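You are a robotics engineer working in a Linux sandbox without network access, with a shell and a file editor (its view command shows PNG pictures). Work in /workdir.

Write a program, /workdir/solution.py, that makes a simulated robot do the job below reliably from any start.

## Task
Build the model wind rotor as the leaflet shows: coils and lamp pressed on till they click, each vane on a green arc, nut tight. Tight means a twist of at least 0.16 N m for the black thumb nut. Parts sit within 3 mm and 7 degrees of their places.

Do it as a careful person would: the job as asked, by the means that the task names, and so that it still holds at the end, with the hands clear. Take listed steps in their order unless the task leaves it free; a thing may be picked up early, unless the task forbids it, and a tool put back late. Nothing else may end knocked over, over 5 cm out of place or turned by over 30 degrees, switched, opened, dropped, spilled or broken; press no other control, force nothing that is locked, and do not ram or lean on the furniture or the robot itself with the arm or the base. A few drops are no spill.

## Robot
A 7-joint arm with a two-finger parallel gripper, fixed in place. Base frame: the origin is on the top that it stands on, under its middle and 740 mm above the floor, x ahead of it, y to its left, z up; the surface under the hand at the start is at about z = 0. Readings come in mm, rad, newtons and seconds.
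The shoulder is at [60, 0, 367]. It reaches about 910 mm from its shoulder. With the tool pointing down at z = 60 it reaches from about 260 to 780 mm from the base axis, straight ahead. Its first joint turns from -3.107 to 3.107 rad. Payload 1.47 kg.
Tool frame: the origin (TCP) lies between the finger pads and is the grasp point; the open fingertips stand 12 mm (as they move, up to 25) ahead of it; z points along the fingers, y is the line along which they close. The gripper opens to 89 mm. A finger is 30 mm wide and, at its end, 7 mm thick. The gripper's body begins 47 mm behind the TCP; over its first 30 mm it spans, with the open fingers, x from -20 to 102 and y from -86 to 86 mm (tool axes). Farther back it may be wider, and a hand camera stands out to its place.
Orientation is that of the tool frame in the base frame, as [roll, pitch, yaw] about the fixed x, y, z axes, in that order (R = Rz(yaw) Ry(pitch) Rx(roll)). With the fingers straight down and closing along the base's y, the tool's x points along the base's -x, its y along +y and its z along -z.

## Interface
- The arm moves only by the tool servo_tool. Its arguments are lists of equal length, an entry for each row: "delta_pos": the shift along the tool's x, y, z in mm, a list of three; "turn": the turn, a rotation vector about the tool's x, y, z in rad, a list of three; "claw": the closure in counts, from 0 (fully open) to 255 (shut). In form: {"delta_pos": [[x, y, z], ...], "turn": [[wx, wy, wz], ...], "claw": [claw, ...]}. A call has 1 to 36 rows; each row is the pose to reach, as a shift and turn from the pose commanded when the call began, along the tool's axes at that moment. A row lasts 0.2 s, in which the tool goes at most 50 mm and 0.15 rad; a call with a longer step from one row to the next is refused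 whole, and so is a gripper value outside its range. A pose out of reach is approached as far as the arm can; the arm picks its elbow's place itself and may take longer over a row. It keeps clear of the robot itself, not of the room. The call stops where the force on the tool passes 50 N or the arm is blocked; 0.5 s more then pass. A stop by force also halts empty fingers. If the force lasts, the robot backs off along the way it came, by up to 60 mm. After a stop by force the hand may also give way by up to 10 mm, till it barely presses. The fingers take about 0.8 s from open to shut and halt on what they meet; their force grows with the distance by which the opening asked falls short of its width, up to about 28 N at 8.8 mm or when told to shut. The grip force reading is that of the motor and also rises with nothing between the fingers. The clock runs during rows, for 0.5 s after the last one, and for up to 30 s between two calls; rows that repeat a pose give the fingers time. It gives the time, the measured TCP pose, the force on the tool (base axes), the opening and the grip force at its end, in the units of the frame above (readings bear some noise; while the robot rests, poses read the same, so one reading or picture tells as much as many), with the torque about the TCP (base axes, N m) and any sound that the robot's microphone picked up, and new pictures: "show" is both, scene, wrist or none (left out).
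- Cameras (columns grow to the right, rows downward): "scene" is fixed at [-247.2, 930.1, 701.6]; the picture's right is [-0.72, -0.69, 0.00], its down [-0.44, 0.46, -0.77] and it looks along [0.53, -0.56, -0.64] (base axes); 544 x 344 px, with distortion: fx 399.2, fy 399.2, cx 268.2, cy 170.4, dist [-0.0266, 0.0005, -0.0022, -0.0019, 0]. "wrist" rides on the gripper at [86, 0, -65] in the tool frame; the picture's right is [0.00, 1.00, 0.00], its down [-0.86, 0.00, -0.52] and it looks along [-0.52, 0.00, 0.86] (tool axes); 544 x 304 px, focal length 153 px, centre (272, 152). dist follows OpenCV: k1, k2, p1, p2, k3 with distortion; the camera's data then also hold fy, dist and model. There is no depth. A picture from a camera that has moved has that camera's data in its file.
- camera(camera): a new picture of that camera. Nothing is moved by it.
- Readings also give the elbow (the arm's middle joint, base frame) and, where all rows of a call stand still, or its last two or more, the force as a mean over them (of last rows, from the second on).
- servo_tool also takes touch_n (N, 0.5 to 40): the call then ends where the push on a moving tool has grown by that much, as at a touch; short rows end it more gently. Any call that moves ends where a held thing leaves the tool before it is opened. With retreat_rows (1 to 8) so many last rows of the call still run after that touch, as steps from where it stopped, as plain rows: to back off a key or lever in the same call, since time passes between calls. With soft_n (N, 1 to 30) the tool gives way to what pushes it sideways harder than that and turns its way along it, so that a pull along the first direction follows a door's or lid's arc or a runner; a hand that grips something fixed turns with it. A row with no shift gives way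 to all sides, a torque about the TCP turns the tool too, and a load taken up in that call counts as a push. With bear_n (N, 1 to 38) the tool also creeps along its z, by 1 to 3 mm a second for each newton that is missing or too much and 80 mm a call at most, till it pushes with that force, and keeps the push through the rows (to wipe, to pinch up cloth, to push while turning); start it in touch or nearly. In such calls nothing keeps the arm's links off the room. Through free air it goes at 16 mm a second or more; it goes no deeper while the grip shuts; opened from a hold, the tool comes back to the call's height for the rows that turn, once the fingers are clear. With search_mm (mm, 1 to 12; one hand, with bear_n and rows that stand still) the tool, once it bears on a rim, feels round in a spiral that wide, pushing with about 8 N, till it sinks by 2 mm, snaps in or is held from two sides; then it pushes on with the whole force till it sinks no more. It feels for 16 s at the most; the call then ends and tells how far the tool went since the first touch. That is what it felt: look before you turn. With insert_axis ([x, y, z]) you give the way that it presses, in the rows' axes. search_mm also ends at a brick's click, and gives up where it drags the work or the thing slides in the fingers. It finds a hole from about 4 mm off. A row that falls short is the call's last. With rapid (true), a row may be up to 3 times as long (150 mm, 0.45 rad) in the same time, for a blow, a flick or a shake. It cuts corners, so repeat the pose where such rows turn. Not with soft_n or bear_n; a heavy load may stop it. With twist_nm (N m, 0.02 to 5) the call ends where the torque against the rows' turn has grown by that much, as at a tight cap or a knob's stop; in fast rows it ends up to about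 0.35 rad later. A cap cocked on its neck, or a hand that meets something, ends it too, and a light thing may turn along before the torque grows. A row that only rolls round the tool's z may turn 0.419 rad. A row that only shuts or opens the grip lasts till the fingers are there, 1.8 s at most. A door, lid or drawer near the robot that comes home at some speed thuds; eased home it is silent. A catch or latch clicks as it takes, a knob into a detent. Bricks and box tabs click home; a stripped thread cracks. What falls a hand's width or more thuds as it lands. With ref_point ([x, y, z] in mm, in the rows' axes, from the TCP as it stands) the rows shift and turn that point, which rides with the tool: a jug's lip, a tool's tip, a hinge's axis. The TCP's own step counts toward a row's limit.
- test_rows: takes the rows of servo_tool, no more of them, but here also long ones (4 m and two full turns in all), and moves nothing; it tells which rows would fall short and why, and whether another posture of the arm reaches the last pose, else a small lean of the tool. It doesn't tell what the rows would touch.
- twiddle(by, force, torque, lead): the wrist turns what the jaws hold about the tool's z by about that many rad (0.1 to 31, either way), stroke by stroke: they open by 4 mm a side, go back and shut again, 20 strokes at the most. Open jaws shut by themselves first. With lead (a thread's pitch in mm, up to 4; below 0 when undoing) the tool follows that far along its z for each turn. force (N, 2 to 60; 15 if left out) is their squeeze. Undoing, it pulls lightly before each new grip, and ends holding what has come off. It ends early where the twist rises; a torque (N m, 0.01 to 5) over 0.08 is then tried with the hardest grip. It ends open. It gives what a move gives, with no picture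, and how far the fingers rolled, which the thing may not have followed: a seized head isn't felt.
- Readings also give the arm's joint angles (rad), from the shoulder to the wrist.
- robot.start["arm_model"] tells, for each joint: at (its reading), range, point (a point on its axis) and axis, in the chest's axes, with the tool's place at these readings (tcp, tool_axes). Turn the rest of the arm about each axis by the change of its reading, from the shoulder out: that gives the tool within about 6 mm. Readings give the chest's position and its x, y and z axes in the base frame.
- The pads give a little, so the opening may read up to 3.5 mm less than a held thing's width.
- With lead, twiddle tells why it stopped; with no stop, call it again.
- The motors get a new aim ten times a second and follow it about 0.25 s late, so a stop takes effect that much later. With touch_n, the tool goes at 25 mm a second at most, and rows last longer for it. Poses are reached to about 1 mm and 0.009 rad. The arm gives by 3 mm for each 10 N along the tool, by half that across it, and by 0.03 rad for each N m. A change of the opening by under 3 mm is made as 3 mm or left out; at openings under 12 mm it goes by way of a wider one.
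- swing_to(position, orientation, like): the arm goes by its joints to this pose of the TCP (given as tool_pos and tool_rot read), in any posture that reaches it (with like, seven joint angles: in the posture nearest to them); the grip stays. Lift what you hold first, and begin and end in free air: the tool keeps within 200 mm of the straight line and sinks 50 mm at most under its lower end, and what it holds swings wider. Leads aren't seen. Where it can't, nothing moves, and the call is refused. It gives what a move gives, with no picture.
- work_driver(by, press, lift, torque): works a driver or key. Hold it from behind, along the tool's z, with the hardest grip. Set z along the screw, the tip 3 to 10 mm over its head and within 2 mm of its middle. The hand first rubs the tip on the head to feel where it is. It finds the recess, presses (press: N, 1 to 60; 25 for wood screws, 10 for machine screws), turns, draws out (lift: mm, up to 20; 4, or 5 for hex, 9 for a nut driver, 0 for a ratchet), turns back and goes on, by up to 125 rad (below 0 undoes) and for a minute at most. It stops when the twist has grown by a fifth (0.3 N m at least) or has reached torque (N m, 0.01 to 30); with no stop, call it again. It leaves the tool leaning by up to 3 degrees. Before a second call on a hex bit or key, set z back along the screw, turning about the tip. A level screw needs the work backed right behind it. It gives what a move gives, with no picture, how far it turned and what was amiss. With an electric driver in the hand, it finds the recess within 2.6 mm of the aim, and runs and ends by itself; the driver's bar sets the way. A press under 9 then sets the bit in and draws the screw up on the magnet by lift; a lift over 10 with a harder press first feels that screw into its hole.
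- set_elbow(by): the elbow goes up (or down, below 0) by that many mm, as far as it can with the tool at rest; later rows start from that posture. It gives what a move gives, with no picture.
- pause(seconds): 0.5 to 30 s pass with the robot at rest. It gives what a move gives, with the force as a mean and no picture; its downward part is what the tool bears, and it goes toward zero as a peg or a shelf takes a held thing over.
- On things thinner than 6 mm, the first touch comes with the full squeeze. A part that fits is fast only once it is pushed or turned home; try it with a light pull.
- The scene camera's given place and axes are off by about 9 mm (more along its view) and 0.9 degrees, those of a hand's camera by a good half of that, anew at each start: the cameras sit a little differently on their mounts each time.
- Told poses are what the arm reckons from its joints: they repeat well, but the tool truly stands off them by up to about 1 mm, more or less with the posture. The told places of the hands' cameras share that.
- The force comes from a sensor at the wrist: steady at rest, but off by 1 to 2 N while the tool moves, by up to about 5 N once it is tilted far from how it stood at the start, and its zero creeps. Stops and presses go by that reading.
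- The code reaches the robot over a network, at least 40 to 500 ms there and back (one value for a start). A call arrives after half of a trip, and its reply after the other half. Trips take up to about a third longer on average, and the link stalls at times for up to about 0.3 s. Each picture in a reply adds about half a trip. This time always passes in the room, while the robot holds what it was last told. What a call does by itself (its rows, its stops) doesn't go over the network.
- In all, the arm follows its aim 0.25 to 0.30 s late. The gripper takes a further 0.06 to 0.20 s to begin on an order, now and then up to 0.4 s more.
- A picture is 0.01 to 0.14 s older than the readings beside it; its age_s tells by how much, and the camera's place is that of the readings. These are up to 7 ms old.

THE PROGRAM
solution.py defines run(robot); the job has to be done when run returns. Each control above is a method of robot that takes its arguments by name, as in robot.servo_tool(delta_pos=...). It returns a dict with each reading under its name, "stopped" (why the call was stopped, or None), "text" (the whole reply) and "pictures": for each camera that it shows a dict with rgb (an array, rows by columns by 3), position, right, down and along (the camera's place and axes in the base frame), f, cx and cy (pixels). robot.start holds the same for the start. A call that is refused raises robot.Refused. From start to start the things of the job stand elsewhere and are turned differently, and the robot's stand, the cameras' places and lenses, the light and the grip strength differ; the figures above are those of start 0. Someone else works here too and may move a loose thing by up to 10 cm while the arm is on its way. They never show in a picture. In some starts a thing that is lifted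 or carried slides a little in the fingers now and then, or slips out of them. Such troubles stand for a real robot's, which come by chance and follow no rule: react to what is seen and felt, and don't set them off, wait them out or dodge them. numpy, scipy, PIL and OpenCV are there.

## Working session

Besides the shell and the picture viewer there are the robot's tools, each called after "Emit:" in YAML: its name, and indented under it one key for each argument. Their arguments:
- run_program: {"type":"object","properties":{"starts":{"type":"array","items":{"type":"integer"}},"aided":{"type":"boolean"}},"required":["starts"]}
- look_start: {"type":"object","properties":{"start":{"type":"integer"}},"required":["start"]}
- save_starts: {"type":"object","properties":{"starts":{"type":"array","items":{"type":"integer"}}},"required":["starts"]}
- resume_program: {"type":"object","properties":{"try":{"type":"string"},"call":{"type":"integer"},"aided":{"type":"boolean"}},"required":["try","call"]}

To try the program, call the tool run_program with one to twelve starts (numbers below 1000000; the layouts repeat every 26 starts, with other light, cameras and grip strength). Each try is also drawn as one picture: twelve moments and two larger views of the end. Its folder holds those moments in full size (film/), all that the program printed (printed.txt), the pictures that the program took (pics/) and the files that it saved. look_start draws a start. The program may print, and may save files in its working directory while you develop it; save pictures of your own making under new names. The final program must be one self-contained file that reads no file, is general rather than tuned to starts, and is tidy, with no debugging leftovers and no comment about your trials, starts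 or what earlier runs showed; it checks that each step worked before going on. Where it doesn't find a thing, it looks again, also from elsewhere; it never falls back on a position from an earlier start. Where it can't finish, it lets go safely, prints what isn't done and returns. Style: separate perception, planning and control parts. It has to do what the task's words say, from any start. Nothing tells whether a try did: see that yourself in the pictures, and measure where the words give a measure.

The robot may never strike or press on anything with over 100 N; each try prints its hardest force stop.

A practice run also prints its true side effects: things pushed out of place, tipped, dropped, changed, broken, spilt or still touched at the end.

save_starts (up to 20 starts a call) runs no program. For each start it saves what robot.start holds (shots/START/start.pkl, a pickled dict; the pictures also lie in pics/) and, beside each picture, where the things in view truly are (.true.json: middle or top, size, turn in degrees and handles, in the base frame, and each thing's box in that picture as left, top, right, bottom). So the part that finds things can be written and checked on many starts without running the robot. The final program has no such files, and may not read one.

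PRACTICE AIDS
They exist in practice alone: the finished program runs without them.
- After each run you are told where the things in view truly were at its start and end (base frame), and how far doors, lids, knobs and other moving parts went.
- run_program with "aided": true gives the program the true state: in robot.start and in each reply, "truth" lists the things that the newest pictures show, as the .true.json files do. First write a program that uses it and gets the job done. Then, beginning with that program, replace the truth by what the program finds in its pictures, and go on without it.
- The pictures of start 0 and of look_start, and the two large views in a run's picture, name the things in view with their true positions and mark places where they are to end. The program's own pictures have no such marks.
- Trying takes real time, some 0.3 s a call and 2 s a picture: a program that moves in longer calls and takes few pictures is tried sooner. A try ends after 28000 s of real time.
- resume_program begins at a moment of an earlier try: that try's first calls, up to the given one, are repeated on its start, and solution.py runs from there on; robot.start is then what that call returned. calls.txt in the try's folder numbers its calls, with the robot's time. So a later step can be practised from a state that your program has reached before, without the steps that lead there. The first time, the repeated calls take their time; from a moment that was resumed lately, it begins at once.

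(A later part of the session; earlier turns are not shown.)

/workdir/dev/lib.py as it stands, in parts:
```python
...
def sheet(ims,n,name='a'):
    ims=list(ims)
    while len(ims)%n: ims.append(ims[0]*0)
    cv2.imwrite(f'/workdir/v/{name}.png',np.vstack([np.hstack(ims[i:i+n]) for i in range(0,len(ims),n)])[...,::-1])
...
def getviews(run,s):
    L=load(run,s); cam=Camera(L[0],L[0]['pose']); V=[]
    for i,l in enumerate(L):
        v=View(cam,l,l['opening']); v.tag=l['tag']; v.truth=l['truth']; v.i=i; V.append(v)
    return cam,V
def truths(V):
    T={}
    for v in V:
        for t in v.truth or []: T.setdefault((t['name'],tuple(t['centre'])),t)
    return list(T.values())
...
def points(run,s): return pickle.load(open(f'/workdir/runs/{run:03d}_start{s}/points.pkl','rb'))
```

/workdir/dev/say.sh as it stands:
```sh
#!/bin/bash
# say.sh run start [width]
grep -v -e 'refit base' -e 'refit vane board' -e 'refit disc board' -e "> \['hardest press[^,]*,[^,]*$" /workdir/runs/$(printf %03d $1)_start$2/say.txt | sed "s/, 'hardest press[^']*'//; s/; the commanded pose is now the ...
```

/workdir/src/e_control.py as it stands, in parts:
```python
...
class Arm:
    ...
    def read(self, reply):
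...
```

```bash
cd /workdir && cp -r src src_v2; for s in 40 15 18 19 20 21; do echo "-- $s"; grep -e SETBACK -e POSTURE -e leant runs/020_start$s/say.txt | cut -d' ' -f1,2,4- | cut -c1-60 | tr '\n' ';' | cut -c1-1800; echo; done; dev/say.sh 20 40 170 | head -24
```

```text
-- 40
133.6 #22 the lamp is no longer where it was;330.7 #50 the lamp wasn't found;379.8 #59 a part was not where it had been;572.0 #91 a part was not where it had been;761.2 #121 the lamp wasn't found;997.8 #155 the lamp wasn't found;1196.0 #183 the lamp wasn't found;1384.0 #211 the lamp wasn't found;1460.6 #219 the fingers missed the lamp;1494.1 #224 the fingers missed the lamp;1539.2 #233 a part was not where it had been;1567.2 #238 the fingers missed the lamp;

-- 15
499.8 #43 the bearing didn't go on;1060.1 #83 the vane didn't go on;1200.2 #87 the vane didn't go on;1385.5 #95 the vane didn't go on;1779.1 #113 the vane didn't go on;1813.0 #119 the vane doesn't sit in its place;1930.9 #131 the vane doesn't sit in its place;2044.5 #154 a part was not where it had been;2083.8 #159 a part slipped out of the fingers;2421.1 #179 the vane didn't go on;2559.1 #183 the vane didn't go on;2692.1 #185 the vane didn't go on;2824.2 #187 the vane didn't go on;2961.3 #189 the vane didn't go on;3093.7 #191 the vane didn't go on;3280.4 #199 the vane didn't go on;3534.4 #207 the vane didn't go on;3788.4 #215 the vane didn't go on;3918.3 #217 the vane didn't go on;3978.0 #219 row 1 steps farther than a row can; nothing move;4368.6 #246 the vane can't be taken;

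-- 18
1072.6 #108 a part was not where it had been;

-- 19
386.6 #34 a part slipped out of the fingers;654.1 #58 a part slipped out of the fingers;

-- 20
339.0 #38 the fingers missed the coil;

-- 21
1068.2 #91 the vane didn't go on;1120.3 #97 the vane doesn't sit in its place;1348.4 #107 the vane didn't go on;1397.1 #113 the vane doesn't sit in its place;1642.9 #123 the vane didn't go on;1789.0 #127 the vane didn't go on;1939.6 #137 the vane doesn't sit in its place;2001.5 #146 a part was not where it had been;2054.0 #151 a part slipped out of the fingers;2388.8 #174 a part was not where it had been;2615.1 #184 the vane didn't go on;2764.8 #188 the vane didn't go on;2914.4 #190 the vane didn't go on;3063.0 #192 the vane didn't go on;3145.0 #194 a part slipped out of the fingers;3387.8 #204 the vane didn't go on;3578.8 #208 the vane didn't go on;3871.5 #216 the vane didn't go on;3935.3 #218 row 1 steps farther than a row can; nothing move;3984.8 #220 row 1 steps farther than a row can; nothing move;4042.5 #230 a part was not where it had been;

0 #-1 ===== -1 survey
24 #10 stock [5.5 0.8 -11.6 0 -0 0 ] [('whi', [77, 11, 4]), ('mag', [43, 4, 4]), ('van', [79, 68, 52, 48]), ('lam', [10]), ('lam', [17, 10, 8, 7, 5, 5, 4, 3]), ('coi', [6
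61 #14 calibrated [3.3 -4.3 -14.5] [0 0 -0.2] [84.2 81.4 80.3 78.5] [78, 78, 78, 78, 78, 9, 15, 78, 78]
100 #17 base [358.7 80.4 -0 ] -72.32 0.78 ERR[-0.3 0.4 0.5] yaw 0.7 tilt 0
108 #19 inspect spacer tube -> spacer tube 0.61 [405.7 -308.2 41.5] [0.1 0.1 0 ] level ERR[0.7 -0.2 0.5] tilt 0
108 #19 ===== 0 clear
108 #19 ===== 1 lamp
124 #21 inspect lamp -> lamp 0.51 [277.1 513.7 28 ] [-0.6 -1 4.2]  
124 #21 round bearing 2 0.0 [-0.4 2.3 -0 ] ERR[-18.5 -1.4 -0.5] tilt 0
133 #22 pre 0.18  [1.2 0.7 0 1.8 -0.2 0.8 -2.1] cost 0.21 0.1
133 #22 SETBACK the lamp is no longer where it was
139 #24 round lamp 2 0.0 [-3.9 6.3 -6.9] 
147 #27 candidates [(([218., 457., 22]), U, (0.56)), (([218., 457., 22]), U, (0.56)), (([213., 454., 16]), L, (0.38)), (([224., 461., 16]), L, (0.37)), (([212., 452., 16]
171 #29 inspect lamp -> bearing 0.8 [218.6 457.5 16.5] [0.1 0.6 -5.5] level ERR[-0.4 0.5 -0.5] tilt 0
190 #39 candidates []
236 #42 candidates []
267 #45 candidates []
303 #48 candidates [(([229., 433., 22]), U, (0.37))]
330 #50 inspect lamp -> lamp 0.0 [228.1 440.9 22 ] [-0.6 8.2 0 ] level 
330 #50 SETBACK the lamp wasn't found
346 #55 candidates [(([112., 725., 16]), U, (0.37))]
370 #57 inspect lamp -> bearing 0.37 [104.3 730.4 14.3] [-7.8 5.6 -1.7]  ERR[-114.7 273.4 -2.7] tilt 0
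379 #59 inspect lamp -> bearing 0.73 [218.7 457.4 16.5] [-0 0.2 -5.5] level ERR[-0.3 0.4 -0.5] tilt 0
379 #59 SETBACK a part was not where it had been
```

View /workdir/runs/020_start18/film.png

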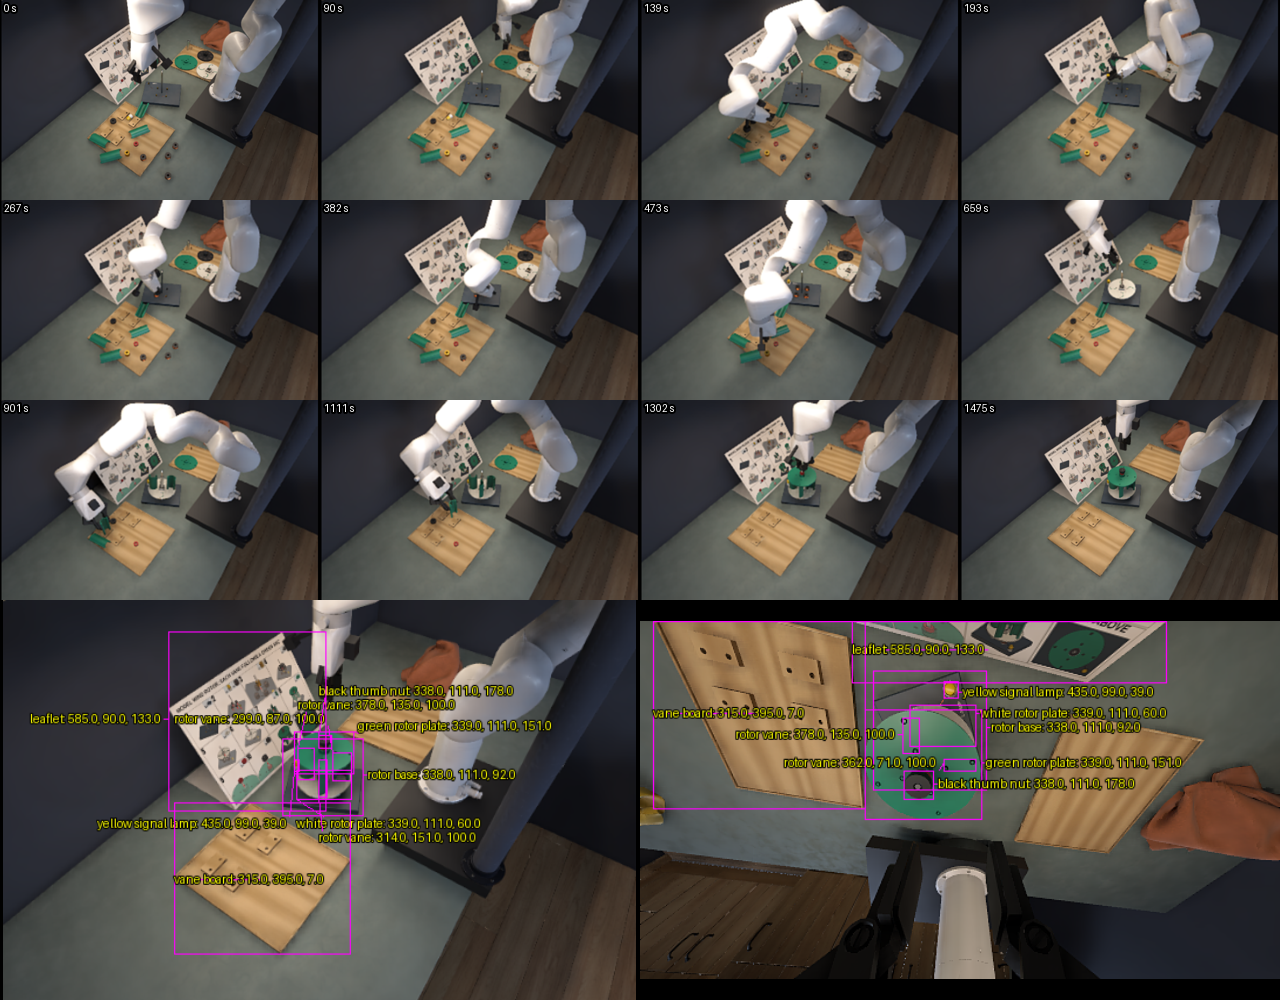

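```bash
cd /workdir && export OMP_NUM_THREADS=1 && python3 - <<'E'
exec(open('/workdir/dev/lib.py').read())
cam,V=getviews(20,40); vars(cam).update(points(20,40)[0]['camera'])
T=[t for t in truths(V) if 'lamp' in t['name']]; print([(t['centre'],t['tilt']) for t in T],[v.i for v in V if any('lamp' in t['name'] for t in v.truth)][:30])
ims=[(255*(V[i].rgb/255)**.8).astype('u1') for i in (2,3,40,41)]
sheet(ims,2)
E
dev/say.sh 20 15 130 | sed -n '/===== 10/,/SETBACK/p' | awk '!/sink/ || n++<8 || /True/' | head -40; dev/say.sh 20 21 130 | sed -n '/===== 10/,/SETBACK/p' | awk '!/sink/ || n++<14' | head -50
```

```text
[([424.0, 221.0, 10.0], 90)] [13, 19, 44, 117, 148, 177, 207]
763 #65 ===== 10 vane
774 #67 inspect vane -> vane 0.66 [337.2 601.4 14.7] [-0.9 -0.4 -4.2]  ERR[0.2 -0.6 -1.3] yaw -0.3 tilt 90
783 #68 pre 0.78 ERR[0.2 -0.2 -0.4] yaw 0.2 tilt 90 [1.4 1 -0 1.4 -1 1 2.1] cost 0.22 0.19
792 #68 gripped 43.5 [1.9 0.1 -1.4] [-0.6 -1 0.7]
802 #69 load [63, 63, 0, 0] [0 -0 0] [0 0 0] ERR[-0.4 -0.3 0.4] yaw 2.1 tilt 1
802 #69 refit holes 0.56 0.57 [-1.2 -0.1 0 ] -0.0 
806 #69 sink -2 False [0.2 0.3 -1.3] [-0.2 -0.9 1.4]
819 #71 inspect vane -> vane 0.66 [334.3 435.2 57.3] [-0 0.3 -0 ] level ERR[-0.7 0.2 0.3] yaw -1.2 tilt 0
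819 #71 round vane 2 0.81 [-0.6 -1.2 -2.7] ERR[-0.5 -1.3 -1.6] yaw 0.1 tilt 87
825 #72 pre 0.38 ERR[-0.8 0.3 0.3] yaw -0.4 tilt 0 [1.1 0.5 -0.1 1.8 -0.1 1 -0.4] cost 0.0 0.0
833 #72 gripped 19.7 [0.5 -0.7 0.6] [-0.8 -0.6 1.3]
841 #73 load [67, 67, 0, 0] [0 -0 0] [0 0 0] ERR[0.1 -0.3 0.8] yaw 0.6 tilt 1
841 #73 refit white plate 0.51 0.58 [0.9 0.1 0 ] -0.75 ERR[0.6 -0.1 0 ] yaw -0.1 tilt 0
845 #73 sink -2 False [0.8 0.1 0.5] [-0.8 -1 2.5]
858 #75 refit white plate 0.47 0.49 [-0.7 0.1 0 ] 0.3 ERR[-0.6 -0 0 ] yaw 0.3 tilt 0
858 #75 review 0.61 [0.5 0.3 -0.8] -1.67 ERR[-0.7 0.4 0 ] yaw 0.0 tilt 0
858 #75 ===== 11 vane
867 #77 inspect vane -> vane 0.9 [360.3 367.2 19.5] [-0.2 1.5 -0.8]  ERR[-0.7 0.2 -0.5] yaw 0.3 tilt 87
874 #78 pre 0.83 ERR[-0.7 0.2 -0.5] yaw 0.3 tilt 87 [1.3 0.7 0 2.6 0.8 -0.8 -0.1] cost 0.61 0.5
882 #78 gripped 43.5 [1.2 0 -1.8] [-0.8 -1 0.8]
886 #78 swing refused it found no way there; nothing moved [1.4 0.2 -0.1 2.6 1.3 -0.6 -0.6] [1.1 0.5 0 2.1 1 0.2 -0.2]
895 #79 load [82, 82, 0, 0] [-0 -0 0] [0 0 0] ERR[0.3 -0.1 0.1] yaw 0.9 tilt 1
895 #79 refit holes 0.56 0.59 [-0.7 -0.4 -0 ] -0.01 
901 #79 sink -2 False [0 0 -0.2] [-0.7 -0.6 1.4]
914 #81 inspect vane -> vane 0.68 [344.6 435.5 57.3] [-0.2 0.2 -0 ] level ERR[0.6 -0.5 0.3] yaw 0.1 tilt 0
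919 #82 pre 0.62 ERR[0.6 -0.6 0.3] yaw 0.1 tilt 0 [0.9 0.3 0.1 2.2 0.2 0.4 -0.8] cost 0.0 0.0
927 #82 gripped 19.7 [0.2 0.3 -0.5] [-0.5 -0.9 1.1]
937 #83 load [42, 49, 0, 0] [2.2 -0 0.1] [-0 -4 -0] ERR[1.6 -2 1.6] yaw 0.0 tilt 0
937 #83 refit white plate 0.44 0.51 [-0.8 0.7 0 ] -0.64 ERR[-0.7 0.6 0 ] yaw -0.6 tilt 0
942 #83 sink -2 False [0.2 -0.5 5.6] [-0.4 -1.1 1.6]
943 #83 sink -2 False [0.9 -0.3 4.7] [-0.7 -1.3 2.3]
947 #83 sink -2 False [0.9 -0.3 4.6] [0.1 -0.9 1.6]
948 #83 sink -2 False [0.4 -0.2 4.6] [-0.7 -1.3 2.9]
952 #83 sink -2 False [1.3 -0.4 4.7] [0.2 -1 1.4]
1060 #83 > ['went: [0.2, -0.8, -0.4]']
1060 #83 search [1.2 -0.9 3.8] [-0.7 -1.2 7.8]
1060 #83 SETBACK the vane didn't go on
673 #61 ===== 10 vane
683 #63 inspect vane -> vane 0.68 [402.9 547.8 17.1] [0.8 0.4 -0.4]  ERR[-0.1 -0.2 0.1] yaw -0.2 tilt 99
692 #64 pre 0.73 ERR[-0.1 -0 0.2] yaw -0.2 tilt 99 [0.8 0.8 0 1.6 1 0.7 -1.9] cost 0.26 0.19
700 #64 gripped 43.5 [1.4 -0 -1.2] [-0.2 -0.4 -0.5]
709 #65 load [58, 58, 0, 0] [-0 0 0] [0 0 0] ERR[0.4 -0.9 -0.1] yaw 0.6 tilt 180
709 #65 refit holes 0.78 0.81 [-0.2 0.2 0 ] -0.01 
714 #65 sink -2 True [0.5 1 -1 ] [-0.7 -1.9 2.3]
727 #67 inspect vane -> vane 0.69 [332.3 337.2 57.3] [0.1 0.4 -0 ] level ERR[-0.7 -0.8 0.3] yaw -0.7 tilt 180
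732 #68 pre 0.61 ERR[-0.7 -0.8 0.3] yaw -0.6 tilt 180 [0.9 0.3 0 2.2 -0.2 0.8 -0.5] cost 0.0 0.0
739 #68 gripped 19.5 [0.2 0.6 0.2] [-0.1 0.4 0.2]
748 #69 load [67, 67, 0, 0] [-0 0 -0] [0 0 0] ERR[-0.5 0.2 0.5] yaw 0.5 tilt 179
748 #69 refit white plate 0.76 0.8 [-0.5 0 0 ] -0.03 ERR[-0.2 -0.1 -0 ] yaw 0.4 tilt 0
752 #69 sink -2 False [0.5 -0 -0 ] [-0.7 -0.3 0.6]
762 #71 refit white plate 0.69 0.8 [0.1 -0.7 -0 ] -0.14 ERR[-0.2 -0.5 -0 ] yaw 0.3 tilt 0
762 #71 review 0.77 [0 -0.2 0.1] -0.45 ERR[-0.6 0 -0 ] yaw 0.3 tilt 180
762 #71 ===== 11 vane
772 #73 inspect vane -> vane 0.74 [366.1 239.9 17.6] [0.2 -0.1 0.8]  ERR[0.1 -0.1 0.6] yaw 0.1 tilt 83
779 #74 pre 0.75 ERR[0.1 -0.2 0.4] yaw 0.0 tilt 83 [0.6 0.6 0 2 0 1.1 -0.2] cost 0.53 0.41
786 #74 gripped 43.5 [-0.9 0 -1.8] [-0.2 -0.3 0.3]
796 #75 load [54, 54, 0, 0] [0 0 -0] [0 0 0] ERR[0.8 -0.1 0.4] yaw -0.5 tilt 1
796 #75 refit holes 0.0 0.0 [0 0 0] 0.0 
800 #75 sink -2 False [-0 0.3 -0.4] [-0.4 -1.3 0.3]
813 #77 inspect vane -> vane 0.7 [345.3 456.6 57.3] [-0.6 0.1 0 ] level ERR[0.3 -0.4 0.3] yaw -0.3 tilt 0
818 #78 pre 0.73 ERR[0.4 -0.4 0.3] yaw -0.5 tilt 0 [0.9 0.4 0.1 2.1 0.2 0.4 -0.7] cost 0.0 0.0
824 #78 gripped 19.5 [0 0.6 -0 ] [0.3 0.3 -0.4]
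835 #79 load [60, 60, 0, 0] [0 0 -0] [0 0 0] ERR[0 0 1.6] yaw 0.4 tilt 0
835 #79 refit white plate 0.79 0.8 [-0 0.1 -0 ] 0.02 ERR[-0.2 -0.4 -0 ] yaw 0.3 tilt 0
839 #79 sink -2 False [0.1 -0.6 0.5] [0.3 0.5 1 ]
849 #81 refit white plate 0.81 0.83 [-0.1 -0.2 -0 ] 0.11 ERR[-0.3 -0.6 -0 ] yaw 0.4 tilt 0
849 #81 review 0.69 [0.4 -0.3 -2 ] 0.41 ERR[-0.6 -0.2 -0 ] yaw 0.4 tilt 0
849 #81 ===== 12 vane
862 #83 inspect vane -> vane 0.78 [311 529.4 19.5] [0.6 0.4 -1 ]  ERR[0 0.4 -0.5] yaw 0.0 tilt 89
871 #85 inspect vane -> vane 0.81 [272.5 310.2 16.1] [-0.4 -0.1 -0.3]  ERR[-0.5 -0.8 0.1] yaw -0.1 tilt 90
880 #86 pre 0.8 ERR[-0.4 -0.8 -0 ] yaw -0.1 tilt 90 [1.6 0.7 0 2.7 1 -0.9 0.4] cost 0.7 0.7
888 #86 gripped 43.5 [1.5 -0.2 -1.2] [0.6 0.8 -0.6]
892 #86 swing refused it found no way there; nothing moved [1.6 0.2 0.1 2.8 1.5 -0.8 -0.2] [1.4 0.5 0 2.2 1.2 0.1 0.1]
903 #87 load [69, 69, 0, 0] [-0 0 -0] [0 0 0] ERR[0.2 -0.6 -0.1] yaw -0.5 tilt 179
903 #87 refit holes 0.74 0.81 [0.5 0.3 0 ] -0.0 
909 #87 sink -2 False [-0.2 0 -0.1] [-0.3 -1.1 0.6]
922 #89 inspect vane -> vane 0.75 [345.3 457.3 57.3] [-1.2 0.4 -0 ] level ERR[0.3 -0.7 0.3] yaw -1.1 tilt 180
927 #90 pre 0.75 ERR[0.2 -0.6 0.3] yaw -0.6 tilt 180 [1 0.4 0 2.1 0.2 0.4 -0.7] cost 0.0 0.0
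936 #90 gripped 19.5 [0.2 0.1 -0.6] [-0.1 0.2 -0.7]
947 #91 load [62, 63, 0, 0] [-2.2 0 0.1] [0 4 0] ERR[-0.8 -2.8 1.4] yaw -0.4 tilt 180
947 #91 refit white plate 0.83 0.82 [-0 0.1 -0 ] 0.08 ERR[-0.3 -0.5 -0 ] yaw 0.5 tilt 0
952 #91 sink -2 False [0.6 0.2 7.2] [0.5 0 1.3]
953 #91 sink -2 False [0.6 0.1 6.7] [0.4 0.7 1.6]
958 #91 sink -2 False [0.9 -0.5 6.8] [0.7 0 1.4]
959 #91 sink -2 False [0.8 -0.5 6.6] [0.2 0.5 1.2]
964 #91 sink -2 False [1 0.5 6.7] [0.5 0.4 1.6]
965 #91 sink -2 False [0.6 0.3 6.4] [0.1 0.7 1.5]
```

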